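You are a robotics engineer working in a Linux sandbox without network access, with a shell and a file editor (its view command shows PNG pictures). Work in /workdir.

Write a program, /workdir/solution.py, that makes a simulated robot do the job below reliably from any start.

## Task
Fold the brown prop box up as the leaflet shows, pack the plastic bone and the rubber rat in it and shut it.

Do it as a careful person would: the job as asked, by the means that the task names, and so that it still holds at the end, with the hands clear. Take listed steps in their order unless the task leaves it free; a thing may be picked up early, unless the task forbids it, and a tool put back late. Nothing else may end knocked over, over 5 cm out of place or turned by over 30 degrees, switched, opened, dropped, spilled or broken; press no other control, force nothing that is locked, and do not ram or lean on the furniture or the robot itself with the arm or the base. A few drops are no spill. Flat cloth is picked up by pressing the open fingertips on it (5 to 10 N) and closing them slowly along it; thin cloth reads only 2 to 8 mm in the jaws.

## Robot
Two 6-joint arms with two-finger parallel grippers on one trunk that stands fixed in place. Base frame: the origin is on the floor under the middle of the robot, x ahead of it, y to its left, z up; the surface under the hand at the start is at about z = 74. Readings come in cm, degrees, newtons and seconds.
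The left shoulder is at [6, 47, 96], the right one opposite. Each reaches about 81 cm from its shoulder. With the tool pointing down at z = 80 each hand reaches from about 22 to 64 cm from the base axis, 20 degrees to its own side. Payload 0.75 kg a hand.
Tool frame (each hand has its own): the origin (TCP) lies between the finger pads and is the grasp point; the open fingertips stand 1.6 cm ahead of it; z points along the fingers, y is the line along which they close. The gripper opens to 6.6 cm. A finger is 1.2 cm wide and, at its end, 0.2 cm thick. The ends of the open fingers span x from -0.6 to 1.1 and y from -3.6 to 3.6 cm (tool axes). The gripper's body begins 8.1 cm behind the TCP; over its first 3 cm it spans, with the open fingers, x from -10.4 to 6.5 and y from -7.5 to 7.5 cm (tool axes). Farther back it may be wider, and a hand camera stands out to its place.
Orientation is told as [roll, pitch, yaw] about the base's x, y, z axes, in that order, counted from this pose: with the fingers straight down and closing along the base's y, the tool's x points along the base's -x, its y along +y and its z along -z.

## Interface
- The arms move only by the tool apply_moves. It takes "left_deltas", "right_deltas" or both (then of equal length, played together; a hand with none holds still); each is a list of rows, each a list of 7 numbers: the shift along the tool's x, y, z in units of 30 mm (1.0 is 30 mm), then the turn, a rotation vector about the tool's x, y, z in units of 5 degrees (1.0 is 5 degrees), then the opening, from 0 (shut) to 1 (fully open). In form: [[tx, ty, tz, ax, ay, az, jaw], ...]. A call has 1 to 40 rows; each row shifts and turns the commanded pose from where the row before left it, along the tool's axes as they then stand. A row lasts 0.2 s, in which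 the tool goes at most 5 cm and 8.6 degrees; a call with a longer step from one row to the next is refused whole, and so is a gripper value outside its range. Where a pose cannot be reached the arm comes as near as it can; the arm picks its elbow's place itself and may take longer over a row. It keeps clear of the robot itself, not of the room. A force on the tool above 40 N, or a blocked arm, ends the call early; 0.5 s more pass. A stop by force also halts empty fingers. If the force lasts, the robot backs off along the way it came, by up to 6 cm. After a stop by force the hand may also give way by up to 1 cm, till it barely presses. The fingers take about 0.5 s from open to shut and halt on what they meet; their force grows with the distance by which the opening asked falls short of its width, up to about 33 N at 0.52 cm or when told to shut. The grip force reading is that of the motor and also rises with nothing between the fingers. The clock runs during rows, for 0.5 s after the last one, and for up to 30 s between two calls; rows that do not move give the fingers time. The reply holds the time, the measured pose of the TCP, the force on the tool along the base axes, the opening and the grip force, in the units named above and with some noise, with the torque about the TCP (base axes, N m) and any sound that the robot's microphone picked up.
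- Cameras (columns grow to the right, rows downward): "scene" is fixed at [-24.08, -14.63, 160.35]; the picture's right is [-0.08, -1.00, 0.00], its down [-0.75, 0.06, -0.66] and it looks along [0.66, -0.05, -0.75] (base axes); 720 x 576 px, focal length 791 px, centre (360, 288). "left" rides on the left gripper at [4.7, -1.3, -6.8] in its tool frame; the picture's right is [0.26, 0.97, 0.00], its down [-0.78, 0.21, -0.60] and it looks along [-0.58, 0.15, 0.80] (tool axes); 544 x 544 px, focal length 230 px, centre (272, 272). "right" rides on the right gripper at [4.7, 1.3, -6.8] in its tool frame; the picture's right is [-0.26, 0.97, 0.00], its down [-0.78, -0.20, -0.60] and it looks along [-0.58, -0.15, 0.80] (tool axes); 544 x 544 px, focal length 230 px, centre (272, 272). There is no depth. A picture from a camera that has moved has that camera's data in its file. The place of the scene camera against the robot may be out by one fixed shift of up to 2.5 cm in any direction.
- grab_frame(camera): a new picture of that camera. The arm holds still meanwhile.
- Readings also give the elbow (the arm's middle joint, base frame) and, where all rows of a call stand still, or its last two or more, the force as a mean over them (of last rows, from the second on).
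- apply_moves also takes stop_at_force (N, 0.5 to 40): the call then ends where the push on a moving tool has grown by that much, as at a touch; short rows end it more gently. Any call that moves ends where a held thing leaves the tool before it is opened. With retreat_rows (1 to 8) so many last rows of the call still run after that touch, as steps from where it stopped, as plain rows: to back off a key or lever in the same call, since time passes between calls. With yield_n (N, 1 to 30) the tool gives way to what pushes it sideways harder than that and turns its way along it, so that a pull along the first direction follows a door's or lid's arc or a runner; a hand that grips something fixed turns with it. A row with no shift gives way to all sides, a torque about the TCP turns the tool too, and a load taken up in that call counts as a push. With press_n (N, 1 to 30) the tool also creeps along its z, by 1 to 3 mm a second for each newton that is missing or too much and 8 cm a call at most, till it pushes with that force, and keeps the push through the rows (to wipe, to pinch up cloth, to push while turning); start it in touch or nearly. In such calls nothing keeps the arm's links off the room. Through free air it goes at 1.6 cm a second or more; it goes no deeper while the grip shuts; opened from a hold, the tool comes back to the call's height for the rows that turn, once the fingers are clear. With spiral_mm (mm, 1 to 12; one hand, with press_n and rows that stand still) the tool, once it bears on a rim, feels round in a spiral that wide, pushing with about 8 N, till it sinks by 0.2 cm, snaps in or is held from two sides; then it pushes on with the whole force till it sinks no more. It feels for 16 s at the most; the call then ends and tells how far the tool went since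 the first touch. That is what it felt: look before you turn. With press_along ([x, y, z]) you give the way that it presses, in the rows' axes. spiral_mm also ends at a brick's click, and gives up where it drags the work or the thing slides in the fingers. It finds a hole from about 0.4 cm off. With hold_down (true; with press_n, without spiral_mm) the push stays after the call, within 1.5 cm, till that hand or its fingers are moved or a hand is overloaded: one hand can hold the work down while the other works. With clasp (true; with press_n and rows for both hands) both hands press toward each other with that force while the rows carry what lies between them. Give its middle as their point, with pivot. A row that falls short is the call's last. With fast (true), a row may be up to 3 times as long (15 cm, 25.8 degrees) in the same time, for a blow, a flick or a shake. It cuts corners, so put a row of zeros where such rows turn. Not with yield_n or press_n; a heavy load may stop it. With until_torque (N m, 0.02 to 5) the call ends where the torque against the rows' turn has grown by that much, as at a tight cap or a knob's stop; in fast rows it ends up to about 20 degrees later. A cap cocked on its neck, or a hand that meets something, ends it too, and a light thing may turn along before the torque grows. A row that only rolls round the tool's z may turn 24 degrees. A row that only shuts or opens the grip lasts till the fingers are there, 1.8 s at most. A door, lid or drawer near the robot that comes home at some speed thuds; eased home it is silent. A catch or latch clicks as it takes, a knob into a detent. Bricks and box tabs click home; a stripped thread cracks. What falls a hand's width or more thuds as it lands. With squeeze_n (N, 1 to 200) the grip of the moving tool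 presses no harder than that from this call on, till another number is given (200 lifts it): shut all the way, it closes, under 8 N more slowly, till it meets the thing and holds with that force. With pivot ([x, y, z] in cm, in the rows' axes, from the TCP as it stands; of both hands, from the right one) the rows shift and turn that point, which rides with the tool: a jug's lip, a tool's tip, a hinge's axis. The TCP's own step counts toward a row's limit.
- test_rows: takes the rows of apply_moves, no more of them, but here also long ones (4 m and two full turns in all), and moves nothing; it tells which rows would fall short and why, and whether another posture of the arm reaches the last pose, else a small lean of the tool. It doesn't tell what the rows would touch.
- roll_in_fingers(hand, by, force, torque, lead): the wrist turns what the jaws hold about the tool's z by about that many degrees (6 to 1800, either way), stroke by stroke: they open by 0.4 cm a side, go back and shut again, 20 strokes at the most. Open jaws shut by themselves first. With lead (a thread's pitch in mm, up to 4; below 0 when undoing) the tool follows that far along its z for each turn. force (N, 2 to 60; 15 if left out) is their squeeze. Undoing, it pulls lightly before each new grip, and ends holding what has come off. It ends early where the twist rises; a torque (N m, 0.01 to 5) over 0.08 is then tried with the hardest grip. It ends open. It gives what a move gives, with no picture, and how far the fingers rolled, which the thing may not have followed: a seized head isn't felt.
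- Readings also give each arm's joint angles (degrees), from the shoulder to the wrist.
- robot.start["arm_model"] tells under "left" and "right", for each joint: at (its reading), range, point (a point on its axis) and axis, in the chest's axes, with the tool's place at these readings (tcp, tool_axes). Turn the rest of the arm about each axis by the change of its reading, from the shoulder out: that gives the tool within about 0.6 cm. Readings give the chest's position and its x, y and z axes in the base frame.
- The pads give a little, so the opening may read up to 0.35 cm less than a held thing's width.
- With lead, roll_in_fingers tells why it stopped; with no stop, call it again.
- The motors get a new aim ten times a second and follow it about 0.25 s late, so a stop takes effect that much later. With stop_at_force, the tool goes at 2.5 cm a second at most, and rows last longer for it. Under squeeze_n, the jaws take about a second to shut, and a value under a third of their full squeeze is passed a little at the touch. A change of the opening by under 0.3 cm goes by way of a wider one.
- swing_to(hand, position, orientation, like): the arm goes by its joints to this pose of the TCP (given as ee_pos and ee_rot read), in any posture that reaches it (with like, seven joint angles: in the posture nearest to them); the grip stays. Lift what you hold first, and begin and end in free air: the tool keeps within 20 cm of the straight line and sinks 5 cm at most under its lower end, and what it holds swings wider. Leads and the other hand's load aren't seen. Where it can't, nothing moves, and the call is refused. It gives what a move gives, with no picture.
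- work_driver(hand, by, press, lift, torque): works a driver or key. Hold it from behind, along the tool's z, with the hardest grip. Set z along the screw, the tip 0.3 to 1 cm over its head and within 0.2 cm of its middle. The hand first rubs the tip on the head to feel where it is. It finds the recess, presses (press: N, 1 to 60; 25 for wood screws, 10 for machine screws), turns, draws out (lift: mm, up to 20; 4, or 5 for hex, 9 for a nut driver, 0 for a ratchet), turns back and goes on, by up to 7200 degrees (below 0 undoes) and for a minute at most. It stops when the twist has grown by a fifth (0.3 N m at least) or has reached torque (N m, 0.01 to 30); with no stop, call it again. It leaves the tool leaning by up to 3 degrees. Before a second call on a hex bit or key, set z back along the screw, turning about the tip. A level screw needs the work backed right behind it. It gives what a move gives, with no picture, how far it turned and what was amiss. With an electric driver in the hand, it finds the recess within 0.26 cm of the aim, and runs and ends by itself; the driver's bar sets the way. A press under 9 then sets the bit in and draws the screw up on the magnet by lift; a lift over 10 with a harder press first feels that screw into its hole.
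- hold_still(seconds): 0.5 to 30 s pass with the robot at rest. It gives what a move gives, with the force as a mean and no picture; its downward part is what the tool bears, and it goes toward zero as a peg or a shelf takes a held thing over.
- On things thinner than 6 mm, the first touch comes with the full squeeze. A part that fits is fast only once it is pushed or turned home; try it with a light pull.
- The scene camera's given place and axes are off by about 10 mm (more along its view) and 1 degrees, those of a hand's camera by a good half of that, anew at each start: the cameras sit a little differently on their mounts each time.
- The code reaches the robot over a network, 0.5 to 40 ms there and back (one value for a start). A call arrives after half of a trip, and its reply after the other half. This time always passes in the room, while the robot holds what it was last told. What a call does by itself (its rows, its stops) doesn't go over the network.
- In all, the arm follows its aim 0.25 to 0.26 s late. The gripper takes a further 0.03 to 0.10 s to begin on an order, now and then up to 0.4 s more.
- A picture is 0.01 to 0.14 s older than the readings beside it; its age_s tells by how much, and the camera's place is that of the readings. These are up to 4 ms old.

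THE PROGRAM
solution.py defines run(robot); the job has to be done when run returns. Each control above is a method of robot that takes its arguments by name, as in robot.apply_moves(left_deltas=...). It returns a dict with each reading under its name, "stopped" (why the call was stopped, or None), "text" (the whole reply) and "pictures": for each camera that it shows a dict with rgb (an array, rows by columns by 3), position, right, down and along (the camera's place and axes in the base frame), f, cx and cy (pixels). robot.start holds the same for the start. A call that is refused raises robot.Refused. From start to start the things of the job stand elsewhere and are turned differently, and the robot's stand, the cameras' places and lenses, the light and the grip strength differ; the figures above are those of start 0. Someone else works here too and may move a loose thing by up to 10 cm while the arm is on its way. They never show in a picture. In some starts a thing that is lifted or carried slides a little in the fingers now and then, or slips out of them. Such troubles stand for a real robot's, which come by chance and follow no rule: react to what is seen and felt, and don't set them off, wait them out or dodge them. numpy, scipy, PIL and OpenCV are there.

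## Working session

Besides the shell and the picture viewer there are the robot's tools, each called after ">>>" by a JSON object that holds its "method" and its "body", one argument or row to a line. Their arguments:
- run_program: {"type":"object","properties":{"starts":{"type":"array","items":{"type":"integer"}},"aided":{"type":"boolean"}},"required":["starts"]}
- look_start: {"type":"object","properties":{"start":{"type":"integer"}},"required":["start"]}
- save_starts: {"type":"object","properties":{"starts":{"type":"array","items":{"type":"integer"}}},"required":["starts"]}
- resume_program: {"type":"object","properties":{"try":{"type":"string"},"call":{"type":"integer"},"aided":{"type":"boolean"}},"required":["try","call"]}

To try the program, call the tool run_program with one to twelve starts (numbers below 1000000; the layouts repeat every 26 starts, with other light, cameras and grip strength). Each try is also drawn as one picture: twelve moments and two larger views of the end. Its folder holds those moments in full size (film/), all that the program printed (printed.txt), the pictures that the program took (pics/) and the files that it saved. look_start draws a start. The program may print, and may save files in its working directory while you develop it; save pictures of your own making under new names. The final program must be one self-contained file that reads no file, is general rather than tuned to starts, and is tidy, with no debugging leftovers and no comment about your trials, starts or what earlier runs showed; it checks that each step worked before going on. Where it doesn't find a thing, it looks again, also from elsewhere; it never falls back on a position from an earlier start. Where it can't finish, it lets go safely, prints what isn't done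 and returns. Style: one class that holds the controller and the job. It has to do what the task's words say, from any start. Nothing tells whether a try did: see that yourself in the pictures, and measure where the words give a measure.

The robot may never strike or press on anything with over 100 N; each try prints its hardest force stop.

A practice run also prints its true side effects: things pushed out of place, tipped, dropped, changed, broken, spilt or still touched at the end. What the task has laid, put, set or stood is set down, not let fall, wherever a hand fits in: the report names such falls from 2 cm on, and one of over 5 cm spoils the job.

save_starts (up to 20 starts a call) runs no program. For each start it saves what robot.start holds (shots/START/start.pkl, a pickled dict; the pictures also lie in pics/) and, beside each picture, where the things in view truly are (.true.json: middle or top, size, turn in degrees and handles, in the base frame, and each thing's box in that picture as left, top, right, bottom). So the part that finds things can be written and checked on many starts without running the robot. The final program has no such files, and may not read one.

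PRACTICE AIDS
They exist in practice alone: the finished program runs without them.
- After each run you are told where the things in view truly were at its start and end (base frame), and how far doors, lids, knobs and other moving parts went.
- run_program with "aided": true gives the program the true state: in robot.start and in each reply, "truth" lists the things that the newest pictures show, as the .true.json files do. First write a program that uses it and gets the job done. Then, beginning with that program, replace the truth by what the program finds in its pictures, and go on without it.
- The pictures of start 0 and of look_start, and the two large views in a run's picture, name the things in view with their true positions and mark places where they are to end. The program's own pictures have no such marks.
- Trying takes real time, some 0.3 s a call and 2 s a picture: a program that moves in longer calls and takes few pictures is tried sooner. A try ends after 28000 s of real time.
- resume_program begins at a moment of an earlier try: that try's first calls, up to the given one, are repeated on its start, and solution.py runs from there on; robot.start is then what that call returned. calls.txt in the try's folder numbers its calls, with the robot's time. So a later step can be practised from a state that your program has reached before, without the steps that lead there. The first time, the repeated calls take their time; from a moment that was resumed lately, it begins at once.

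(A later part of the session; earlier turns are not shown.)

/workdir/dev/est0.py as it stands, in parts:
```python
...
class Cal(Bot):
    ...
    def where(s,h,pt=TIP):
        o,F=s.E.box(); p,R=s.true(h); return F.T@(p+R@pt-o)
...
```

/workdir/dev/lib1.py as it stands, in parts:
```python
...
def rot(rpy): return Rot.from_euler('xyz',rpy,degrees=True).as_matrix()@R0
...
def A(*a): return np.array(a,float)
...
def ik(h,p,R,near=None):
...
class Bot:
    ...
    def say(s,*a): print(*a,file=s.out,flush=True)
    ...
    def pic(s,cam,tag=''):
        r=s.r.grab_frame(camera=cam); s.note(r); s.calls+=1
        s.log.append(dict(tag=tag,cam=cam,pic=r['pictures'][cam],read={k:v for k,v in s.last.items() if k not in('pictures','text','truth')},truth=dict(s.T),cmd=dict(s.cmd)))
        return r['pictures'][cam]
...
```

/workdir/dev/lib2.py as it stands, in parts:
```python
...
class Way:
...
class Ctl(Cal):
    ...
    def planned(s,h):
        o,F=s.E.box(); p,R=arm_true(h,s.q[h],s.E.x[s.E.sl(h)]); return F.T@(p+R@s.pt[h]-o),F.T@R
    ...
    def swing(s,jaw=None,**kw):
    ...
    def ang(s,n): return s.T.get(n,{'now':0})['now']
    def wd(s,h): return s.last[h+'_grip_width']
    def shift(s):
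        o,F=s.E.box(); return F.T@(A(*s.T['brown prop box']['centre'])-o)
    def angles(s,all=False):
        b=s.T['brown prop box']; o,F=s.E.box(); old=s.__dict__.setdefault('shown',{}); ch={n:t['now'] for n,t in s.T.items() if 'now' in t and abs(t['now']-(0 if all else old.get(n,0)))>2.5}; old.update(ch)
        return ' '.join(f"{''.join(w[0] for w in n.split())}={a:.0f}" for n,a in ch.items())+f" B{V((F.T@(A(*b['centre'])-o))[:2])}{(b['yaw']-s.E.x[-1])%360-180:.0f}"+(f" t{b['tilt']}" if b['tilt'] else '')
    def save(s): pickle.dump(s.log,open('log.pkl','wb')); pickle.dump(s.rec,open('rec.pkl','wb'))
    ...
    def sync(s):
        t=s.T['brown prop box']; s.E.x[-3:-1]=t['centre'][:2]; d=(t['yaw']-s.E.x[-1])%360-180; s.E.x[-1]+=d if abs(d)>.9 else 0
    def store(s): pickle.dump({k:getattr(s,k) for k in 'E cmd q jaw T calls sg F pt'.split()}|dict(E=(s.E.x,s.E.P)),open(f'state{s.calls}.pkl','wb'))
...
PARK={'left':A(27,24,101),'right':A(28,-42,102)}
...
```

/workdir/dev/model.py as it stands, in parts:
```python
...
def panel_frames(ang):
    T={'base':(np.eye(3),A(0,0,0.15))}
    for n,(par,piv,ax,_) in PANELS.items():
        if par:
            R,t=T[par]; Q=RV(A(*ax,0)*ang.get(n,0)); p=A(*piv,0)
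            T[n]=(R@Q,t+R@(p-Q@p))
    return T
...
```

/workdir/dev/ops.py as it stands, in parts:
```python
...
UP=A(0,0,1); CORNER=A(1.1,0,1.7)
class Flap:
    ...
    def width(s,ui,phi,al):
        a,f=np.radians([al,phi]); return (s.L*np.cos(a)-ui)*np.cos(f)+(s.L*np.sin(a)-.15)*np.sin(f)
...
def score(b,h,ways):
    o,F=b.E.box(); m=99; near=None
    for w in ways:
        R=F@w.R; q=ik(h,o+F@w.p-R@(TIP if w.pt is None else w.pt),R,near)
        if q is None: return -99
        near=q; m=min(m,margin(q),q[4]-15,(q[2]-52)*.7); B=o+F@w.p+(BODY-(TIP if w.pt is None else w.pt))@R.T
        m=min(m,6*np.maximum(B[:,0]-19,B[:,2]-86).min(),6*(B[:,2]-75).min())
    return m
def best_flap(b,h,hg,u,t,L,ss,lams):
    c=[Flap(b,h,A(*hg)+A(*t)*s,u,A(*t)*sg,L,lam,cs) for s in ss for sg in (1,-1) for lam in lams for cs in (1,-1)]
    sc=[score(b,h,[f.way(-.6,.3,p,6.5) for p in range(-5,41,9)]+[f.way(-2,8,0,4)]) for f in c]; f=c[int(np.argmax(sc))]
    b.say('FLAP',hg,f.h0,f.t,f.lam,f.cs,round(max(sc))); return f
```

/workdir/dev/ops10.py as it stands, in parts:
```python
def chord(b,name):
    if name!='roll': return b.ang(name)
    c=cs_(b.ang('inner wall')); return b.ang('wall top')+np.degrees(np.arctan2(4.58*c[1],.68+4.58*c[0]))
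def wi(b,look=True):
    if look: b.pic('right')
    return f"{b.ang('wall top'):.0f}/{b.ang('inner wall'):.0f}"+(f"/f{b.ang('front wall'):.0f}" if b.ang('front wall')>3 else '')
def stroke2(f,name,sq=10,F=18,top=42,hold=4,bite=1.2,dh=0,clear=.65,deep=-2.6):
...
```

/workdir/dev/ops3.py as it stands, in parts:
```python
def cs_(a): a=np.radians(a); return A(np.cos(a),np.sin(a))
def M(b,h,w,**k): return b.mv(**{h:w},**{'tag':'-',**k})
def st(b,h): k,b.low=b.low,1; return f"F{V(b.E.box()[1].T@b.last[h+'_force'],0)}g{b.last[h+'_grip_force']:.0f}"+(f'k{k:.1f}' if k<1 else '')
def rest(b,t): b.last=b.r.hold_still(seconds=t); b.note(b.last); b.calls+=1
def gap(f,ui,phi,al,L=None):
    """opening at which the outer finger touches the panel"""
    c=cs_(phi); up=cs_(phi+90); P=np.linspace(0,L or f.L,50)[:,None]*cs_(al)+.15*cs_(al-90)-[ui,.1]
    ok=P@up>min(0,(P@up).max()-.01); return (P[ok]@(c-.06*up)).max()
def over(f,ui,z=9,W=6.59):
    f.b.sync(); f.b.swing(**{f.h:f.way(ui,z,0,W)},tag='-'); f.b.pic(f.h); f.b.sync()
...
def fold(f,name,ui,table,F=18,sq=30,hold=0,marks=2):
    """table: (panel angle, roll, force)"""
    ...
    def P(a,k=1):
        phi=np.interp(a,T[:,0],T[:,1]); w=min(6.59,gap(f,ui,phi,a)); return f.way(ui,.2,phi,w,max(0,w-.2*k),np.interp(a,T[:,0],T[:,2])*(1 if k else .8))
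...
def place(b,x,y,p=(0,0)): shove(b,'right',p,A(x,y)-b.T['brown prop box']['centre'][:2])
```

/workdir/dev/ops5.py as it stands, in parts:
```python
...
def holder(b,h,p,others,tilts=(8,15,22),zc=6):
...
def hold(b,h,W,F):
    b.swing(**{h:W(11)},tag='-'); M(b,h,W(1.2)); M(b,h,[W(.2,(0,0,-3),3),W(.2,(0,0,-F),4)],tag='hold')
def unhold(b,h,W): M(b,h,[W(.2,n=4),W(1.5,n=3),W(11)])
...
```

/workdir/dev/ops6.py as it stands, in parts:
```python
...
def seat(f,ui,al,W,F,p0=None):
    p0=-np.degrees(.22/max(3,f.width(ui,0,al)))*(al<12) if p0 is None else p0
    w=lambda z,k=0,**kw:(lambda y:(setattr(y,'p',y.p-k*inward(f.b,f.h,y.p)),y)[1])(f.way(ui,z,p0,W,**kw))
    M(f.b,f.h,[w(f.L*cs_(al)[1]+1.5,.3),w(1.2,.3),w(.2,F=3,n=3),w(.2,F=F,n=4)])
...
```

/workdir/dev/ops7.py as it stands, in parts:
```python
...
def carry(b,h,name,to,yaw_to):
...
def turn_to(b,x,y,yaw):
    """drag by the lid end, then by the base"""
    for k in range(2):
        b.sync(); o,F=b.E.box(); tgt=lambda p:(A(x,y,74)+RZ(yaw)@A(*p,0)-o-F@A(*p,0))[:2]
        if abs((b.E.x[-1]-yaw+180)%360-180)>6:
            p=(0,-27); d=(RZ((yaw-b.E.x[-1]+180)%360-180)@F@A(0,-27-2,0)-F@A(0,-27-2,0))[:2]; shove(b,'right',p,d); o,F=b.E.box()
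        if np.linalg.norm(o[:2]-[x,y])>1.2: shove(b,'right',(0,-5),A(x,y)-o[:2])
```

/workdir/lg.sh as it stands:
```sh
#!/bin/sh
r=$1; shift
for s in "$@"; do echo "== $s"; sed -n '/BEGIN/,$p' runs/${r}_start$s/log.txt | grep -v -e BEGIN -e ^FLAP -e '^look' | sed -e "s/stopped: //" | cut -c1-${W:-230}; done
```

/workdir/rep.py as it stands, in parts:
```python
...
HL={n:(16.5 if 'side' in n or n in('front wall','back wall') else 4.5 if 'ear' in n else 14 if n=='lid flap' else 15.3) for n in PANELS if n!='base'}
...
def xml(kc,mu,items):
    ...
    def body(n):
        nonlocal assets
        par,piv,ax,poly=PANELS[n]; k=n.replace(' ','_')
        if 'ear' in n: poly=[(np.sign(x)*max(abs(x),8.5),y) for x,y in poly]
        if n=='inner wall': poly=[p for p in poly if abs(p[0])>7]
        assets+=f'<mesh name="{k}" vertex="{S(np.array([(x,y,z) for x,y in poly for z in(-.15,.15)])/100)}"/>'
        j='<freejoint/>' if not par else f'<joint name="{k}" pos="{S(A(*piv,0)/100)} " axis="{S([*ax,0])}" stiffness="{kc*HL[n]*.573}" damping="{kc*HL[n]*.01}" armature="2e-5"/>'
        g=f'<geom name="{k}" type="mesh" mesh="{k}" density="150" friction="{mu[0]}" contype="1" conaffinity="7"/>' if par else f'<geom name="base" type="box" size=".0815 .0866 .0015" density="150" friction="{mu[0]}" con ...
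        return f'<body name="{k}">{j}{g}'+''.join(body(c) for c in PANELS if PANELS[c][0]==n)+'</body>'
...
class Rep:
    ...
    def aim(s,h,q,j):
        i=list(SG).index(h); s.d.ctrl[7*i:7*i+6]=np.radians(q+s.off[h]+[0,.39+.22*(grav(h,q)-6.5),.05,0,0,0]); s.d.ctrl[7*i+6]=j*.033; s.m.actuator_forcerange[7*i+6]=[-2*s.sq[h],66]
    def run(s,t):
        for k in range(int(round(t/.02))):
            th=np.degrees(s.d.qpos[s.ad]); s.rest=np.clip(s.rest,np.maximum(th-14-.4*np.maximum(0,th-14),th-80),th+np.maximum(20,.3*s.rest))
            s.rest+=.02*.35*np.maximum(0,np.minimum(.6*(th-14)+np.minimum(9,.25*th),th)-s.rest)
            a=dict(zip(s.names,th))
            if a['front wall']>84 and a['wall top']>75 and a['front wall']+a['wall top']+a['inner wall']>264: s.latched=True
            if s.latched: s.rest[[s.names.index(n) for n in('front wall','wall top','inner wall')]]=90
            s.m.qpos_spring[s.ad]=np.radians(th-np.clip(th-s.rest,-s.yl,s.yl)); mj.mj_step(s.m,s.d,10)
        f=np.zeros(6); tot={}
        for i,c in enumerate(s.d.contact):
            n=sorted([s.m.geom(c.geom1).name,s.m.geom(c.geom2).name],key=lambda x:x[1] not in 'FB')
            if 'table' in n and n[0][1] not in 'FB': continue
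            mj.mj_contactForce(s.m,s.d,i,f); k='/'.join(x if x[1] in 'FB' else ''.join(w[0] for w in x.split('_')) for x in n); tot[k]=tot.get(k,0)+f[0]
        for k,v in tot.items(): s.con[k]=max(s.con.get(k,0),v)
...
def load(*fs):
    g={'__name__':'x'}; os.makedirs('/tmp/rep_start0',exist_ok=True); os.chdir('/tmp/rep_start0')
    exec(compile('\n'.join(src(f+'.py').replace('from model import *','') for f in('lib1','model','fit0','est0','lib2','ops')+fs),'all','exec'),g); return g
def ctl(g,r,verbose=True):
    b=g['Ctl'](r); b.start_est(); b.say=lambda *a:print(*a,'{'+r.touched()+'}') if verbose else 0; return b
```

```bash
cd /workdir; cat >> dev/ops10.py <<'E'
def curl3(b):
    f=best_flap(b,'right',(0,13.56),(0,1),(1,0),5.22,(0,),(12,17)); over(f,-1)
    for k in range(9):
        a=chord(b,'roll')
        if a>=42: break
        if a<17: stroke2(f,'roll',sq=6.5,F=21)
        else: stroke2(f,'roll',sq=4.5,F=16)
    else: raise RuntimeError('no curl')
    fold(f,'roll',max(-3.6,f.L*cs_(a)[0]-5.9),[(90,1,14),(105,20,14),(120,34,14),(140,36,14),(155,32,14)],F=14,hold=8,marks=3); b.say(wi(b))
def roll(b,FH=25,ph=46,X0=0):
    b.sync(); h='left'
    def mk(fl,lam):
        def way(y,z,phi,w=6.59,cmd=None,F=(0,0),n=None):
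            c=A(0,-cs_(phi)[0],cs_(phi)[1]); up=A(0,cs_(phi)[1],cs_(phi)[0]); up=up*cs_(lam)[0]-A(cs_(lam)[1],0,0)
            return Way(A(X0,y,z)+c*w/2,aim(-up,c*fl),F=(0,*F),jaw=np.clip((w if cmd is None else cmd)/6.59,0,1),pt=A(.25,0,1.65),n=n)
        return way
    KEY=lambda w:[w(13,4,0,0),w(18,6,ph),w(15,.3,ph),w(12,2.5,ph),w(8.8,3.5,ph),w(8.8,3.6,15,4),w(8.8,2,10,2)]
    sc,w=max([(min(8,score(b,h,KEY(w)))-lam*.1,w) for lam in(0,6) for w in[mk(-1,lam)]],key=lambda x:x[0])
    W=holder(b,'right',(0,-4,0),KEY(w),tilts=(15,22,28),zc=7.5); hold(b,'right',W,FH); b.sync()
    def show(): b.pic(h); b.say('   ',st(b,h),*[b.ang(n) for n in('front wall','wall top','inner wall','left side','right side')])
    def go(ws,tag,**k):
        for i in range(3):
            r=M(b,h,ws(),tag=tag,**{'learn':0,**k})
            if not r['stopped']: return
            M(b,'right',[W(.2,(0,0,-3),2),W(.2,(0,0,-FH),4)])
    def on(f,n=2):
        H=A(8.67,.15)+.15*cs_(f-90); p=H+5.05*cs_(f)-1.4*cs_(90-ph) if f<90-ph else H+np.interp(f,[90-ph,90],[3.7,3.3])*cs_(f)
        return w(p[0]+b.shift()[1],max(p[1],.3),ph,F=3*cs_(f+90),n=n)
    def pin(f,phi,ww,dz=0,k=0,n=2):
        p=A(8.67,.15)+4.9*cs_(f)+(2.6+dz)*cs_(90-phi)+ww/2*cs_(-phi); return w(p[0]+b.shift()[1],p[1],phi,ww,F=k*cs_(f+90),n=n)
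    p0=90-b.ang('roll')
    b.swing(left=pin(0,p0,3.5,8),tag=f'roll {sc:.0f}'); b.pic(h); b.sync()
    M(b,h,[pin(0,p0,3.5,4),pin(0,p0,3.5),pin(0,p0,0,n=5),pin(0,p0,0,n=3)],squeeze_n=25,tag='pinch')
    go(lambda:[pin(f,np.interp(f,[0,30],[p0,-8]),0,k=min(6,f/3)) for f in(10,20,30)],'lift'); rest(b,3); show()
    M(b,h,[pin(25,-5,0),pin(25,-5,3.5,n=4),pin(25,0,3.5,5),w(17,7,ph),w(16.5,1,ph)],tag='back',learn=0); f0=b.ang('front wall'); show()
    for fs in((f0,f0+8,f0+16),(48,56),(64,72),(80,88)): go(lambda:[on(f) for f in fs],f'f{fs[-1]}')
    rest(b,3); show(); b.store(); tuck(b,W,FH)
def tuck(b,W=None,FH=25,X=0):
    h='left'; d=b.shift()
    def w(y,z,phi,w=6.59,cmd=None,F=(0,0),n=None):
        c=A(0,-cs_(phi)[0],cs_(phi)[1]); up=A(0,cs_(phi)[1],cs_(phi)[0])
        return Way(A(X,y,z)+c*w/2,aim(-up,-c),F=(0,*F),jaw=np.clip((w if cmd is None else cmd)/6.59,0,1),pt=A(.25,0,1.65),n=n)
    def vee(t,a,phi,Fz,dy=0,sq=0,Fy=3):
        wt=min(t,90); T=panel_frames({'front wall':90,'wall top':wt,'inner wall':t-wt})['inner wall']; q=(T[0]@[0,14.24+a,-.15]+T[1])[1:]
        ww=(8.82-q[0])/cs_(phi)[0]; return w(8.85+d[1]+dy,q[1]-ww*cs_(phi)[1],phi,ww,ww-sq,F=(-Fy,-Fz),n=3)
    def show(): b.pic(h); b.say('   ',st(b,h),*[b.ang(n) for n in('front wall','wall top','inner wall','left side','right side')])
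    M(b,h,w(8.85+d[1],3.3,46,5.2,F=(-3,0)),tag='close',squeeze_n=40,learn=0)
    for a in((72,2.7,44,0),(90,2.7,40,6),(105,2.9,32,7),(120,3.1,24,7),(135,3.3,18,6),(150,3.5,14,5),(162,3.6,13,4)): M(b,h,vee(*a),tag=f'vee{a[0]}',learn=0); show()
    b.store()
    if W: unhold(b,'right',W)
    else: p,R=b.planned('right'); M(b,'right',[Way(p,R,n=4),Way(p+UP*1.5,R,n=3),Way(p+UP*11,R)])
    b.swing(right=ik('right',PARK['right'],rot([0,0,0])),tag='free')
    M(b,h,[vee(162,3.6,p,2,dy,Fy=0) for p,dy in((12,1),(6,2),(0,3))],tag='level',learn=0); show()
    for t,s in((172,0),(180,0),(180,.3),(180,1)): M(b,h,vee(t,3.6,0,3,3,s,0),tag=f'vee{t}',learn=0); show()
    b.sync(); b.store(); y=8.85; M(b,h,[w(y,1.4,0,1,0,n=3),w(y+1.5,1.4,0,4,n=4),w(y+1.5,1.4,0,4,n=3)],tag='open'); show()
    if b.ang('wall top')>70 and b.ang('inner wall')>75: M(b,h,w(y+1.5,9,0,4)); b.pic('left')
    b.say(b.angles(True))
E
cat > dev/e24.py <<'E'
def run(robot):
    b=Ctl(robot); b.load('/workdir/runs/025_start15/state222.pkl'); b.say('BEGIN',np.sqrt(np.diag(b.E.P)[[3,33]])); b.cap=43
    try:
        place(b,41,-24); curl3(b); b.store()
        carry(b,'right','plastic bone',(55,-14),90)
        turn_to(b,36.5,-7,8); b.pic('scene'); b.store()
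        roll(b)
    except RuntimeError as e: b.say(e)
    b.pic('scene'); b.store(); b.save()
E
./mk.sh dev/ops3.py dev/ops4.py dev/ops5.py dev/ops6.py dev/ops7.py dev/ops9.py dev/ops10.py dev/e24.py
cat > r3.py <<'E'
from rep import *
g=load('ops3','ops4','ops5','ops6','ops7','ops9','ops10')
r=Rep((37,-7,10),{'side':81,'ear':78,'wall top':82,'inner wall':1},err=1); b=ctl(g,r); b.cap=43; b.store=lambda:0
g['roll'](b)
E
python r3.py | cut -c1-200
```

```text
holder 2.0 {}
#3 hold r (-0.1,-3.9,0.3) e(-0.1,0.1,0.1) F(-7,-6,39) w0.0 | ls=81 rs=81 lfe=78 rfe=78 lbe=78 rbe=78 wt=82 B(0.0,0.0)-0  {rFmax:39 rF1/b:13 rF-1/b:14}
#4 roll 7 l (-0.3,14.8,10.5) e(-0.3,-0.1,-0.2) F(-11,20,5) w3.5 |  B(0.0,0.0)-0  {rF1/b:13 rF-1/b:14}
#6 pinch l (0.1,13.9,2.7) e(0.1,0.0,0.0) F(-10,19,9) w0.2 |  B(0.0,0.0)0  {rF1/b:13 rF-1/b:14 lF1/iw:16 lF-1/iw:16}
#7 lift l (0.1,12.4,5.2) e(0.1,-0.1,0.0) F(-11,27,0) w0.2 | fw=30 wt=75 iw=-5 B(0.0,0.0)0  {lF1/iw:17 lF-1/iw:18 rF1/b:14 rF-1/b:16}
    F(-12,27,1)g15 27.3 77.0 -4.1 81.0 81.0 {lF1/iw:11 lF-1/iw:14 rF1/b:13 rF-1/b:15}
#10 back l (0.1,14.2,3.5) e(0.1,0.0,0.1) F(-9,13,16) w6.6 | fw=14 wt=82 iw=1 B(0.0,0.0)0  {lF1/iw:17 lF-1/iw:17 rF1/b:16 rF-1/b:17}
    F(-9,13,16)g0 13.7 81.9 0.9 81.0 81.0 {}
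#12 f29.7 l (0.1,9.9,4.0) e(0.1,0.1,0.0) F(1,1,-17) w6.6 | fw=27 B(0.0,0.0)0  {rF1/b:16 rF-1/b:17 lF1/fw:3}
#13 f56 l (0.2,8.8,5.3) e(0.2,0.2,-0.1) F(-4,11,-4) w6.6 | fw=50 B(0.0,0.0)0  {lF1/fw:5 rF1/b:15 rF-1/b:16}
#14 f72 l (0.2,7.8,5.8) e(0.2,0.2,0.0) F(-11,23,12) w6.6 | lfe=84 rfe=84 fw=67 B(0.0,0.0)0  {lF1/fw:5 rF1/b:15 rF-1/b:16 lfe/fw:1 rfe/fw:1}
#15 f88 l (0.4,7.1,5.6) e(0.4,0.5,-0.2) F(-12,28,14) w6.6 | lfe=87 rfe=87 fw=75 wt=79 B(0.0,-0.1)-0  {lF1/fw:10 rF1/b:15 rF-1/b:16 lfe/fw:1 rfe/fw:1 lfe/iw:2 rfe/iw:2}
    F(-11,24,13)g2 74.5 79.8 -0.1 82.7 82.7 {lF1/fw:6 rF1/b:15 rF-1/b:16 lfe/fw:1 lfe/iw:1 rfe/fw:1 rfe/iw:1}
#18 close l (0.5,7.5,4.9) e(0.5,0.6,-0.3) F(-2,9,14) w5.3 | ls=84 rs=84 B(0.1,-0.2)-0  {lF1/fw:8 rF1/b:15 rF-1/b:16 lfe/fw:1 lfe/iw:3 rfe/fw:1 rfe/iw:3 lF-1/iw:1}
#19 vee72 l (0.5,7.4,4.6) e(0.5,0.4,0.0) F(-10,26,14) w4.7 | lfe=92 rfe=92 fw=79 wt=82 B(0.1,-0.2)-0  {lF1/fw:9 lF-1/iw:3 rF1/b:15 rF-1/b:16 lfe/iw:5 rfe/iw:5}
    F(-10,26,14)g3 78.7 81.8 2.6 84.7 84.7 {}
#21 vee90 l (0.5,7.1,3.9) e(0.5,0.2,0.2) F(-10,23,19) w4.6 | ls=88 rs=88 lfe=95 rfe=95 wt=88 iw=9 B(0.1,-0.2)-0  {lF1/fw:9 lF-1/iw:7 rF1/b:15 rF-1/b:16 lfe/iw:8 rfe/iw:8}
    F(-10,23,19)g2 81.0 87.6 9.1 88.3 88.3 {}
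#23 vee105 l (0.5,6.9,3.5) e(0.5,0.1,0.2) F(-8,22,18) w4.4 | lfe=89 rfe=89 fw=84 iw=18 B(0.1,-0.2)-0  {lF1/fw:4 lF-1/iw:9 rF1/b:15 rF-1/b:16 lfe/iw:8 rfe/iw:8 lfe/fw:1 rfe/fw:1}
    F(-8,22,18)g3 84.1 88.0 18.0 89.8 89.8 {}
#25 vee120 l (0.5,6.9,3.0) e(0.5,0.0,0.1) F(-8,22,15) w4.0 | fw=87 iw=32 B(0.1,-0.2)-0  {lF1/fw:5 lF-1/iw:6 rF1/b:15 rF-1/b:16 lfe/fw:1 lfe/iw:11 rfe/fw:1 rfe/iw:11 rfe/wt:2 lfe/wt:2}
    F(-8,22,15)g2 86.9 87.8 31.7 89.8 89.8 {}
#27 vee135 l (0.4,7.0,2.5) e(0.4,-0.1,0.2) F(-9,24,15) w3.5 | iw=43 B(0.1,-0.2)-0  {lF1/fw:4 lF-1/iw:5 rF1/b:15 rF-1/b:16 lfe/fw:1 lfe/wt:5 lfe/iw:5 rfe/fw:1 rfe/wt:5 rfe/iw:5}
    F(-9,24,15)g3 88.1 89.5 42.8 89.9 89.9 {}
#29 vee150 l (0.4,7.2,2.1) e(0.4,-0.1,0.3) F(-11,27,15) w2.9 | iw=57 B(0.1,-0.2)-0  {lF1/fw:5 lF-1/iw:5 rF1/b:15 rF-1/b:16 lfe/fw:1 lfe/wt:9 lfe/iw:3 rfe/fw:1 rfe/wt:9 rfe/iw:3}
    F(-11,27,15)g4 88.5 89.2 57.0 89.9 89.9 {}
#31 vee162 l (0.3,7.5,1.8) e(0.3,-0.1,0.3) F(-10,27,14) w2.2 | iw=70 B(0.1,-0.2)-0  {lF1/fw:7 lF-1/iw:5 rF1/b:15 rF-1/b:16 lfe/fw:1 lfe/wt:8 lfe/iw:3 rfe/fw:1 rfe/wt:8 rfe/iw:3}
    F(-10,27,14)g4 88.7 89.2 69.5 90.0 90.0 {}
#34 free r (-14.2,-33.2,26.1) e(0.0,-0.1,-0.2) F(23,2,2) w0.0 |  B(-0.1,-0.3)-0  {lF1/fw:5 lF-1/iw:4 rF1/b:15 rF-1/b:16 lfe/fw:1 lfe/wt:8 lfe/iw:2 rfe/fw:1 rfe/wt:8 rfe/iw:2 rFmax:39}
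#35 level l (0.0,10.7,1.6) e(0.0,0.0,0.0) F(-12,28,10) w2.1 | iw=72 B(-0.2,2.9)-1  {lF1/fw:4 lF-1/iw:4 lfe/fw:1 lfe/wt:8 lfe/iw:2 rfe/fw:1 rfe/wt:8 rfe/iw:2}
    F(-12,28,10)g3 88.8 89.0 72.5 90.0 90.0 {}
#37 vee172 l (0.0,11.0,1.6) e(0.0,0.0,0.1) F(12,-28,-7) w1.5 | iw=82 B(-0.2,2.9)-1  {lF1/fw:4 lF-1/iw:4 lfe/fw:1 lfe/wt:8 lfe/iw:3 rfe/fw:1 rfe/wt:8 rfe/iw:3}
    F(12,-28,-7)g4 89.0 89.0 81.7 90.0 90.0 {}
#39 vee180 l (0.0,11.4,1.3) e(0.0,0.2,-0.2) F(12,-28,-9) w1.0 | iw=91 B(-0.2,3.1)-1 sound: click {lF1/fw:4 lF-1/iw:4 lfe/fw:1 lfe/wt:8 lfe/iw:3 rfe/fw:1 rfe/wt:8 rfe/iw:3}
    F(12,-28,-9)g0 89.4 88.8 91.1 90.0 90.0 {}
#41 vee180 l (0.0,11.4,1.3) e(0.0,0.2,-0.2) F(12,-27,-9) w0.9 |  B(-0.2,3.0)-1  {lF1/fw:12 lF-1/iw:12 lfe/fw:1 lfe/wt:8 lfe/iw:5 rfe/fw:1 rfe/wt:8 rfe/iw:5}
    F(12,-27,-9)g12 89.4 89.3 91.6 90.0 90.0 {}
#43 vee180 l (0.0,11.4,1.3) e(0.0,0.2,-0.2) F(12,-27,-9) w0.8 | fw=90 B(-0.2,3.0)-1  {lF1/fw:33 lF-1/iw:33 lfe/fw:2 lfe/wt:9 lfe/iw:14 rfe/fw:2 rfe/wt:9 rfe/iw:14}
    F(12,-27,-9)g33 89.6 89.4 91.8 90.1 90.1 {}
#45 open l (0.1,8.4,1.6) e(0.1,0.0,0.2) F(13,-26,-9) w4.0 |  B(-0.1,0.1)-1  {lF1/fw:33 lF-1/iw:33 lfe/fw:2 lfe/wt:9 lfe/iw:14 rfe/fw:2 rfe/wt:9 rfe/iw:14}
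    F(13,-26,-9)g0 89.4 87.8 89.9 90.0 90.0 {}
ls=90 rs=90 lfe=90 rfe=90 lbe=78 rbe=78 fw=89 wt=88 iw=90 B(-0.1,0.1)-1 {lfe/fw:1 lfe/wt:8 lfe/iw:1 rfe/fw:1 rfe/wt:8 rfe/iw:1}
```

>>> {"method": "resume_program", "body": {
  "try": "025_start15",
  "call": 222,
  "aided": true
}}

```text
start 15: the program ran to its end; ended at 972 s after 70 calls; force stops 1, the hardest at 41 N; side effects: none; picture: runs/037_start15/film.png
truly, at the start (base frame, cm): brown prop box middle [40.5, -20.6, 74.1], turned 171.0 degrees; plastic bone middle [35.2, 7.5, 75.2], turned -18.0 degrees; brown prop box inside top [40.4, -20.7, 74.3], turned 171.0 degrees; rubber rat middle [54.8, 8.9, 75.3], turned -136.0 degrees; brown prop box right side middle [30.0, -18.8, 74.1], turned to 0.0 degrees (shut 90.0, open 0.0); brown prop box right front ear middle [31.8, -7.7, 74.1], turned to -0.0 degrees (shut 90.0, open 0.0); brown prop box front wall middle [42.3, -9.6, 74.1], turned to -0.0 degrees (shut 90.0, open 0.0); brown prop box wall top middle [42.7, -6.8, 74.1], turned to -0.0 degrees (shut 90.0, open 0.0); brown prop box right back ear middle [28.2, -29.8, 74.1], turned to 0.0 degrees (shut 90.0, open 0.0); brown prop box inner wall middle [43.2, -4.1, 74.1], turned to 0.0 degrees (shut 90.0, open 0.0); brown prop box back wall middle [38.6, -31.5, 74.1], turned to -0.0 degrees (shut 90.0, open 0.0); brown prop box left side middle [50.9, -22.3, 74.1], turned to 0.0 degrees (shut 90.0, open 0.0); brown prop box left front ear middle [52.8, -11.2, 74.1], turned to -0.0 degrees (shut 90.0, open 0.0); brown prop box left back ear middle [49.1, -33.2, 74.1], turned to 0.0 degrees (shut 90.0, open 0.0); brown prop box right lid wing middle [27.4, -40.8, 74.1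], turned to 0.0 degrees (shut 90.0, open 0.0); brown prop box lid middle [36.9, -42.0, 74.1], turned to 0.0 degrees (shut 90.0, open 0.0)
truly, at the end (base frame, cm): brown prop box middle [47.7, -35.1, 74.2], turned -170.0 degrees; plastic bone middle [35.2, 7.5, 75.2], turned -18.0 degrees; brown prop box inside top [47.7, -35.3, 74.3], turned -170.0 degrees; rubber rat middle [54.8, 8.9, 75.3], turned -136.0 degrees; brown prop box inner wall middle [45.0, -19.2, 75.8], turned to 27.9 degrees (shut 90.0, open 0.0); brown prop box wall top middle [45.4, -21.4, 74.2], turned to 10.6 degrees (shut 90.0, open 0.0); brown prop box front wall middle [45.8, -24.2, 74.2], turned to -0.1 degrees (shut 90.0, open 0.0); brown prop box left front ear middle [51.7, -25.0, 76.8], turned to 70.5 degrees (shut 90.0, open 0.0); brown prop box right front ear middle [40.5, -27.2, 77.1], turned to 76.2 degrees (shut 90.0, open 0.0); brown prop box left side middle [55.9, -33.7, 76.6], turned to 85.7 degrees (shut 90.0, open 0.0); brown prop box right side middle [39.3, -36.6, 76.6], turned to 80.1 degrees (shut 90.0, open 0.0); brown prop box left back ear middle [54.8, -43.0, 76.8], turned to 77.7 degrees (shut 90.0, open 0.0); brown prop box right back ear middle [43.4, -45.0, 77.0], turned to 76.6 degrees (shut 90.0, open 0.0); brown prop box back wall middle [49.6, -46.1, 74.1], turned to 0.0 degrees (shut 90.0, open 0.0); leaflet middle [80.8, -13.3, 87.3], turned -99.0 degrees; brown prop box lid middle [51.4, -56.5, 74.1], turned to -0.0 degrees (shut 90.0, open 0.0)
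truly, parts that move: brown prop box right side turns from 90 (shut) to 0 (open) degrees: 0 at the start, 0 to 144.5 on the way, 80.1 at the end; brown prop box right front ear turns from 90 (shut) to 0 (open) degrees: -0 at the start, -18.9 to 137.1 on the way, 76.2 at the end; brown prop box front wall turns from 90 (shut) to 0 (open) degrees: -0 at the start, -1.1 to 0.9 on the way, -0.1 at the end; brown prop box wall top turns from 90 (shut) to 0 (open) degrees: -0 at the start, -0.8 to 29.7 on the way, 10.6 at the end; brown prop box right back ear turns from 90 (shut) to 0 (open) degrees: 0 at the start, -19.2 to 140 on the way, 76.6 at the end; brown prop box inner wall turns from 90 (shut) to 0 (open) degrees: 0 at the start, -1.1 to 54.1 on the way, 27.9 at the end; brown prop box back wall turns from 90 (shut) to 0 (open) degrees: -0 at the start, -0.4 to 0.2 on the way, 0 at the end; brown prop box left side turns from 90 (shut) to 0 (open) degrees: 0 at the start, 0 to 143.4 on the way, 85.7 at the end
```

```bash
cd /workdir; W=200 ./lg.sh 037 15
```

```text
== 15
#226 shove (0.0,0.0,0.0) (-2.2,5.9,0.0) 12 rs=80 rfe=77 rbe=77 ls=85 lfe=79 lbe=78 B(-1.7,5.1)2
#234 roll [0 ui-0.5 w0.2g8,-1.4 1/-1 c0/46 d-0.1F(3,8,8)g0 ] -> 1/-1
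#241 roll [0 ui-0.5 w0.2g6,-1.3 2/-0 c1/46 d-0.1F(4,11,10)g0 ] -> 2/-0
#248 roll [1 ui-0.5 w0.0g5,-1.4 5/-1 c4/47 d-0.5F(1,6,14)g0 ] -> 5/-1
#255 roll [5 ui-0.5 w0.1g6,-1.2 7/-1 c6/50 d-0.5F(0,3,31)g0 ] -> 7/-1
#262 roll [6 ui-0.6 w0.2g5,-0.6 30/20 c47/52 d-0.8F(3,2,24)g8 ] -> 8/7
#269 roll [14 ui-0.9 w0.2g6,-1.5 11/8 c18/63 d-1.0F(-3,4,34)g0 ] -> 9/8
#276 roll [16 ui-0.9 w0.2g5,-1.0 27/34 c57/65 d-1.1F(1,4,23)g5 ] -> 8/16
#283 roll [23 ui-1.1 w0.0g4,-0.9 25/44 c63/74 d-1.2F(3,4,17)g2 ] -> 10/21
#290 roll [29 ui-1.4 w0.0g3,-0.9 25/52 c71/83 d-1.2F(7,6,14)g3 ] -> 11/28
no curl
```

```bash
cd /workdir; cat > dev/ops11.py <<'E'
def stroke3(f,name,N=9,F=20,top=44,hold=4,bite=.12,deep=-2.6,reg=.25,dip=.28):
    b,h=f.b,f.h; b.sync(); al=chord(b,name); flat=al<12; ui=max(deep,f.L*cs_(al)[0]+.4-6.59)
    w0=f.width(ui,0,al); p0=-np.degrees(dip/w0)*flat; w0=f.width(ui,p0,al); W=min(6.59,w0+1)
    seat(f,ui,al,W,4,p0); P=lambda phi,w,c,F,n=1:f.way(ui,.2,phi,w,max(0,c),F,n=n)
    w0-=reg; M(b,h,[P(p0,w0,w0,4,3),P(p0,w0,w0,4,2),P(p0,w0,w0,F,4)],squeeze_n=12,learn=0); d0=b.shift()@f.u; ui2=ui+reg
    if flat: M(b,h,P(p0,w0,w0-.8,F,3),squeeze_n=N+1,learn=0)
    out=f'[{al:.0f} ui{ui:.1f} d{d0:.1f} w{b.wd(h)-w0:.2f}g{b.last[h+"_grip_force"]:.0f}'; h0=f.L*cs_(al)[1]
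    def at(phi):
        a=phi+np.degrees(np.arcsin(min(.95,(h0-ui2*cs_(phi)[1])/f.L))); return a,f.width(ui2,phi,a)
    off=w0-at(0)[1] if not flat else 0
    for lo,hi in(((p0,9),(9,19),(19,30),(30,top)) if flat else ((0,14),(14,top))):
        c,s=cs_((lo+hi)/2); sq=max(1.5,(N*(1+c*c)-F*.9*s)/2) if flat else max(3,N-F*s/2)
        M(b,h,[P(p,at(p)[1]+off,at(p)[1]+off-(.8 if flat else bite),F*np.interp(p,[10,top],[1,.8])) for p in np.linspace(lo,hi,int((hi-lo)/3)+1)[1:]],squeeze_n=sq,learn=0)
        out+=f" {hi}:{b.ang(name):.0f} w{b.wd(h)-at(hi)[1]-off:.2f}"
    a,w=at(top); out+=f' {wi(b) if name=="roll" else ""} /{a:.0f} d{b.shift()@f.u:.1f}{st(b,h)}'
    if hold: rest(b,hold)
    r=.55*(a-25); W=min(6.59,gap(f,ui,0,r)+1.2)
    M(b,h,[P(top,w,w,F*.8),P(top,W,W,F*.8,4),f.way(ui,.2,top/2,W,F=F/2),P(top/2,W,W,F/2,2),f.way(ui,1.2,top/2,W,n=3),f.way(ui,6,0,W)],learn=0)
    b.say(f'#{b.calls}',name,out,'] ->',wi(b) if name=='roll' else b.ang(name))
def curl3(b,N1=9,N2=7,bite=.12,dip=.28,end=True):
    f=best_flap(b,'right',(0,13.56),(0,1),(1,0),5.24,(0,),(12,17)); over(f,-1)
    for k in range(6):
        a=chord(b,'roll')
        if a>=34: break
        if a<12: stroke3(f,'roll',N=N1,F=21,dip=dip)
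        else: stroke3(f,'roll',N=N2,F=20,bite=bite)
    else: raise RuntimeError('no curl')
    if end: fold(f,'roll',max(-3.6,f.L*cs_(a)[0]-6.1),[(50,3,18),(90,3,16),(105,20,14),(120,34,14),(140,36,14),(155,32,14)],F=20,hold=8,marks=3); b.say(wi(b))
E
cat > r4.py <<'E'
from rep import *
g=load('ops3','ops4','ops5','ops6','ops7','ops9','ops10','ops11')
for seed in (int(sys.argv[1]),):
    r=Rep((41,-25,-9),{},err=1,seed=seed); b=ctl(g,r); b.cap=43; b.store=lambda:0
    g['curl3'](b)
E
(python r4.py 1 > /tmp/a1 2>&1 & python r4.py 2 > /tmp/a2 2>&1; wait); cat /tmp/a1 /tmp/a2 | cut -c1-250
```

```text
FLAP (0, 13.56) [ 0.   13.56  0.  ] [-1. -0.  0.] 12 -1 -2 {}
#12 roll [-0 ui-0.9 d-0.3 w-0.19g10 9:13 w-0.37 19:22 w-0.52 30:5 w-0.87 44:5 w-0.88 5/-0 /49 d-0.5F(-1,1,27)g0 ] -> 5/-0 {rFmax:42 rF1/t:12 rF-1/fw:25 rF1/iw:12}
#23 roll [5 ui-1.0 d-0.3 w-0.26g10 9:19 w-0.47 19:30 w-0.60 30:39 w-0.69 44:13 w-0.88 13/-0 /54 d-0.8F(-1,2,26)g0 ] -> 13/-0 {rFmax:40 rF1/t:12 rF-1/fw:24 rF1/iw:12}
#31 roll [13 ui-1.1 d-0.3 w0.02g1 14:30 w-0.09 44:14 w-0.21 14/-0 /63 d-0.6F(-2,0,28)g0 ] -> 14/-0 {rF-1/fw:22 rF1/iw:8}
#39 roll [14 ui-1.1 d-0.3 w0.02g1 14:32 w-0.09 44:16 w-0.20 16/-0 /65 d-0.7F(-2,0,29)g0 ] -> 16/-0 {rF-1/fw:20 rF1/iw:8}
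#47 roll [16 ui-1.1 d-0.3 w0.02g1 14:34 w-0.09 44:17 w-0.21 17/-0 /67 d-0.8F(-2,0,29)g0 ] -> 17/-0 {rF-1/fw:23 rF1/iw:8}
#55 roll [17 ui-1.2 d-0.3 w0.02g0 14:35 w-0.09 44:18 w-0.20 18/-0 /68 d-0.8F(-2,0,30)g0 ] -> 18/-0 {rF-1/fw:25 rF1/iw:13}
Traceback (most recent call last):
  File "/workdir/r4.py", line 5, in <module>
    g['curl3'](b)
    ~~~~~~~~~~^^^
  File "all", line 883, in curl3
RuntimeError: no curl
FLAP (0, 13.56) [ 0.   13.56  0.  ] [-1. -0.  0.] 12 -1 -1 {}
#12 roll [-0 ui-0.9 d-0.5 w-0.34g10 9:12 w-0.50 19:22 w-0.64 30:5 w-0.87 44:5 w-0.89 5/-0 /49 d-0.7F(-1,2,27)g0 ] -> 5/-0 {rFmax:43 rF1/t:16 rF1/iw:12 rF-1/fw:28}
#23 roll [5 ui-1.0 d-0.5 w-0.45g10 9:19 w-0.63 19:29 w-0.73 30:37 w-0.78 44:14 w-0.89 14/-0 /54 d-1.0F(-1,1,28)g0 ] -> 14/-0 {rFmax:40 rF1/t:17 rF1/iw:12 rF-1/fw:25 rF-1/wt:15}
#31 roll [14 ui-1.1 d-0.5 w0.02g1 14:32 w-0.09 44:16 w-0.21 16/-0 /65 d-0.9F(-2,0,30)g0 ] -> 16/-0 {rF1/iw:12 rF-1/fw:24}
#39 roll [16 ui-1.1 d-0.5 w0.02g1 14:34 w-0.09 44:17 w-0.21 17/-0 /67 d-0.9F(-2,0,30)g0 ] -> 17/-0 {rF1/iw:8 rF-1/fw:26}
#47 roll [17 ui-1.2 d-0.5 w0.01g0 14:36 w-0.10 44:18 w-0.21 18/-0 /68 d-1.0F(-2,0,30)g0 ] -> 18/-0 {rF1/iw:8 rF-1/fw:27}
#55 roll [18 ui-1.2 d-0.5 w0.01g0 14:37 w-0.10 44:19 w-0.21 19/-0 /70 d-1.1F(-2,0,30)g0 ] -> 19/-0 {rF1/iw:10 rF-1/fw:28}
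Traceback (most recent call last):
  File "/workdir/r4.py", line 5, in <module>
    g['curl3'](b)
    ~~~~~~~~~~^^^
  File "all", line 883, in curl3
RuntimeError: no curl
```

```bash
cd /workdir; python - <<'E'
s=open('rep.py').read()
a=s.index("            th=np.degrees(s.d.qpos[s.ad]); s.rest=np.clip"); b=s.index("            a=dict(zip(s.names,th))")
s=s[:a]+"""            th=np.degrees(s.d.qpos[s.ad]); s.rest=np.clip(s.rest,np.minimum(th-14,.62*(th-10)),th+np.clip(.6*s.rest,14,24)); span=np.where(th>s.rest,np.maximum(14,s.rest/.62+10-s.rest),np.clip(.6*s.rest,14,24))
"""+s[b:]
s=s.replace("np.radians(th-np.clip(th-s.rest,-s.yl,s.yl))","np.radians(th-s.yl*np.clip((th-s.rest)/span,-1,1))")
s=s.replace("mj.mj_step(s.m,s.d,10)\n","mj.mj_step(s.m,s.d,10)\n")
s=s.replace('damping="{kc*HL[n]*.01}"','damping="{kc*HL[n]*.02}"')
open('rep.py','w').write(s)
E
cat > dev/ops11.py <<'E'
def stroke3(f,name,N=11,F=20,top=44,hold=3,deep=-2.6,reg=.2,dip=.28):
    b,h=f.b,f.h; b.sync(); al=chord(b,name); flat=al<12; ui=max(deep,f.L*cs_(al)[0]+.4-6.59)
    w0=f.width(ui,0,al); p0=-np.degrees(dip/w0)*flat; w0=f.width(ui,p0,al); W=min(6.59,w0+1)
    seat(f,ui,al,W,4,p0); P=lambda phi,w,c,F,n=1:f.way(ui,.2,phi,w,max(0,c),F,n=n)
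    w0-=reg; M(b,h,[P(p0,w0,w0,4,3),P(p0,w0,w0,4,2),P(p0,w0,w0,F,4)],squeeze_n=12,learn=0); d0=b.shift()@f.u; ui2=ui+reg
    out=f'[{al:.0f} ui{ui:.1f} d{d0:.1f} w{b.wd(h)-w0:.2f}'; h0=f.L*cs_(al)[1]
    def at(phi):
        a=phi+np.degrees(np.arcsin(min(.95,(h0-ui2*cs_(phi)[1])/f.L))); return a,f.width(ui2,phi,a)
    for lo,hi in((p0,12),(12,27),(27,top)):
        c,s=cs_((lo+hi)/2); sq=max(2,(N*(1+c*c)-F*.9*s)/2)
        M(b,h,[P(p0,w0,w0-1,F,2)]*(lo<1)+[P(p,at(p)[1],at(p)[1]-1.2,F*np.interp(p,[10,top],[1,.8])) for p in np.linspace(lo,hi,int((hi-lo)/3)+1)[1:]],squeeze_n=sq,learn=0)
        out+=f" {hi}:{b.ang(name):.0f} w{b.wd(h)-at(hi)[1]:.1f}"
    a,w=at(top); w=b.wd(h); out+=f' {wi(b) if name=="roll" else ""} /{a:.0f} d{b.shift()@f.u:.1f}{st(b,h)}'
    if hold: rest(b,hold)
    r=.55*(a-25); W=min(6.59,gap(f,ui,0,r)+1.2)
    M(b,h,[P(top,w,w,F*.8),P(top,W,W,F*.5,4),f.way(ui,1.2,top,W,n=3),f.way(ui,6,0,W)],learn=0)
    b.say(f'#{b.calls}',name,out,'] ->',wi(b) if name=='roll' else b.ang(name))
def curl3(b,N1=11,N2=8,dip=.28,go=27):
    f=best_flap(b,'right',(0,13.56),(0,1),(1,0),5.24,(0,),(12,17)); over(f,-1)
    for k in range(8):
        a=chord(b,'roll')
        if a>=go: break
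        stroke3(f,'roll',N=N1 if a<12 else N2,F=21,dip=dip)
    else: raise RuntimeError('no curl')
    f.L=5.12; b.ang=lambda n:chord(b,n) if n=='roll' else Ctl.ang(b,n)
    if a<50: fold(f,'roll',max(-3.6,f.L*cs_(a)[0]-6.2),[(a+5,5,20),(max(58,a+20),5,20),(max(58,a+20)+42,44,14)],F=20,hold=3,marks=3); b.say(wi(b)); a=chord(b,'roll')
    fold(f,'roll',max(-3.6,f.L*cs_(a)[0]-6.1),[(a+5,2,16),(88,2,14),(105,20,14),(125,38,14),(140,40,14),(152,34,14)],F=16,hold=6,marks=3); b.say(wi(b)); del b.ang
E
(python r4.py 1 > /tmp/a1 2>&1 & python r4.py 2 > /tmp/a2 2>&1; wait); cat /tmp/a1 /tmp/a2 | cut -c1-250
```

```text
FLAP (0, 13.56) [ 0.   13.56  0.  ] [-1. -0.  0.] 12 -1 -2 {}
Traceback (most recent call last):
  File "/workdir/r4.py", line 5, in <module>
    g['curl3'](b)
    ~~~~~~~~~~^^^
  File "all", line 879, in curl3
  File "all", line 867, in stroke3
TypeError: can't multiply sequence by non-int of type 'numpy.bool'
FLAP (0, 13.56) [ 0.   13.56  0.  ] [-1. -0.  0.] 12 -1 -1 {}
Traceback (most recent call last):
  File "/workdir/r4.py", line 5, in <module>
    g['curl3'](b)
    ~~~~~~~~~~^^^
  File "all", line 879, in curl3
  File "all", line 867, in stroke3
TypeError: can't multiply sequence by non-int of type 'numpy.bool'
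```

```bash
cd /workdir; sed -i 's/\]\*(lo<1)+/]*int(lo<1)+/' dev/ops11.py; (python r4.py 1 > /tmp/a1 2>&1 & python r4.py 2 > /tmp/a2 2>&1; wait); cat /tmp/a1 /tmp/a2 | cut -c1-250
```

```text
FLAP (0, 13.56) [ 0.   13.56  0.  ] [-1. -0.  0.] 12 -1 -2 {}
#10 roll [-0 ui-0.9 d-0.3 w0.02 12:15 w-1.1 27:29 w-1.1 44:5 w-1.3 1/4 /50 d-0.9F(-1,2,25)g0 ] -> -0/4 {rFmax:43 rF1/t:12 rF-1/fw:19 rF1/iw:15 rF-1/wt:18}
#19 roll [4 ui-1.0 d-0.3 w0.02 12:21 w-1.1 27:36 w-1.1 44:51 w-1.2 8/43 /54 d-1.0F(0,4,25)g2 ] -> -0/20 {rFmax:39 rF1/t:10 rF-1/fw:18 rF1/iw:14 rF-1/wt:19}
#28 roll [18 ui-1.2 d-0.2 w0.02 12:40 w-0.4 27:60 w-0.7 44:84 w-1.0 11/73 /70 d-0.3F(-1,3,26)g2 ] -> -0/40 {rF-1/fw:18 rF1/iw:10}
#36 fold roll -2.0 35.548102785266664: 55:60F(20,20,9)g1d0.0z0.0 80:83F(17,13,6)g0d0.0z0.1 100:101F(-2,0,27)g0d0.0z0.1 -> wt=13 iw=43 B(-0.1,-0.2)0 {rF-1/fw:23 rF1/iw:5}
13/43 {}
#44 fold roll -2.8 50.02337998418157: 84:82F(15,14,5)g4d-0.5z0.0 118:111F(12,8,8)g0d-0.9z0.1 152:110F(1,-4,8)g0d-2.8z0.1 -> wt=26 B(0.0,-3.3)-0 {rFmax:38 rF-1/fw:22 rF1/iw:15 rF-1/wt:13}
26/43 {}
FLAP (0, 13.56) [ 0.   13.56  0.  ] [-1. -0.  0.] 12 -1 -1 {}
#10 roll [-0 ui-0.9 d-0.4 w0.01 12:15 w-1.1 27:29 w-1.2 44:5 w-1.3 1/4 /50 d-1.0F(-1,2,26)g0 ] -> -0/4 {rFmax:43 rF1/t:16 rF1/iw:15 rF-1/fw:21 rF-1/wt:19}
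#19 roll [4 ui-1.0 d-0.4 w0.01 12:21 w-1.1 27:36 w-1.1 44:52 w-1.2 8/44 /54 d-1.1F(-1,4,26)g3 ] -> -0/21 {rFmax:39 rF1/t:14 rF-1/fw:19 rF1/iw:14 rF-1/wt:20}
#28 roll [18 ui-1.2 d-0.4 w0.02 12:41 w-0.4 27:63 w-0.8 44:88 w-1.2 10/77 /71 d-0.4F(-1,2,26)g1 ] -> -0/42 {rF-1/fw:19 rF1/iw:10}
#36 fold roll -2.1 36.44049504795561: 56:63F(20,19,10)g1d-0.0z0.0 80:86F(18,12,7)g0d-0.0z0.1 100:103F(-2,-1,28)g0d-0.0z0.1 -> wt=14 iw=43 B(-0.1,-0.2)1 {rF-1/fw:24 rF1/iw:4}
14/43 {}
#44 fold roll -2.9 51.39167201539097: 85:82F(16,15,5)g3d-0.7z0.0 118:112F(-1,-1,29)g0d-1.1z0.1 152:109F(1,0,4)g0d-3.0z0.1 -> wt=26 B(-0.1,-3.6)1 {rFmax:38 rF-1/fw:24 rF1/iw:14 rF-1/wt:13}
26/43 {}
```

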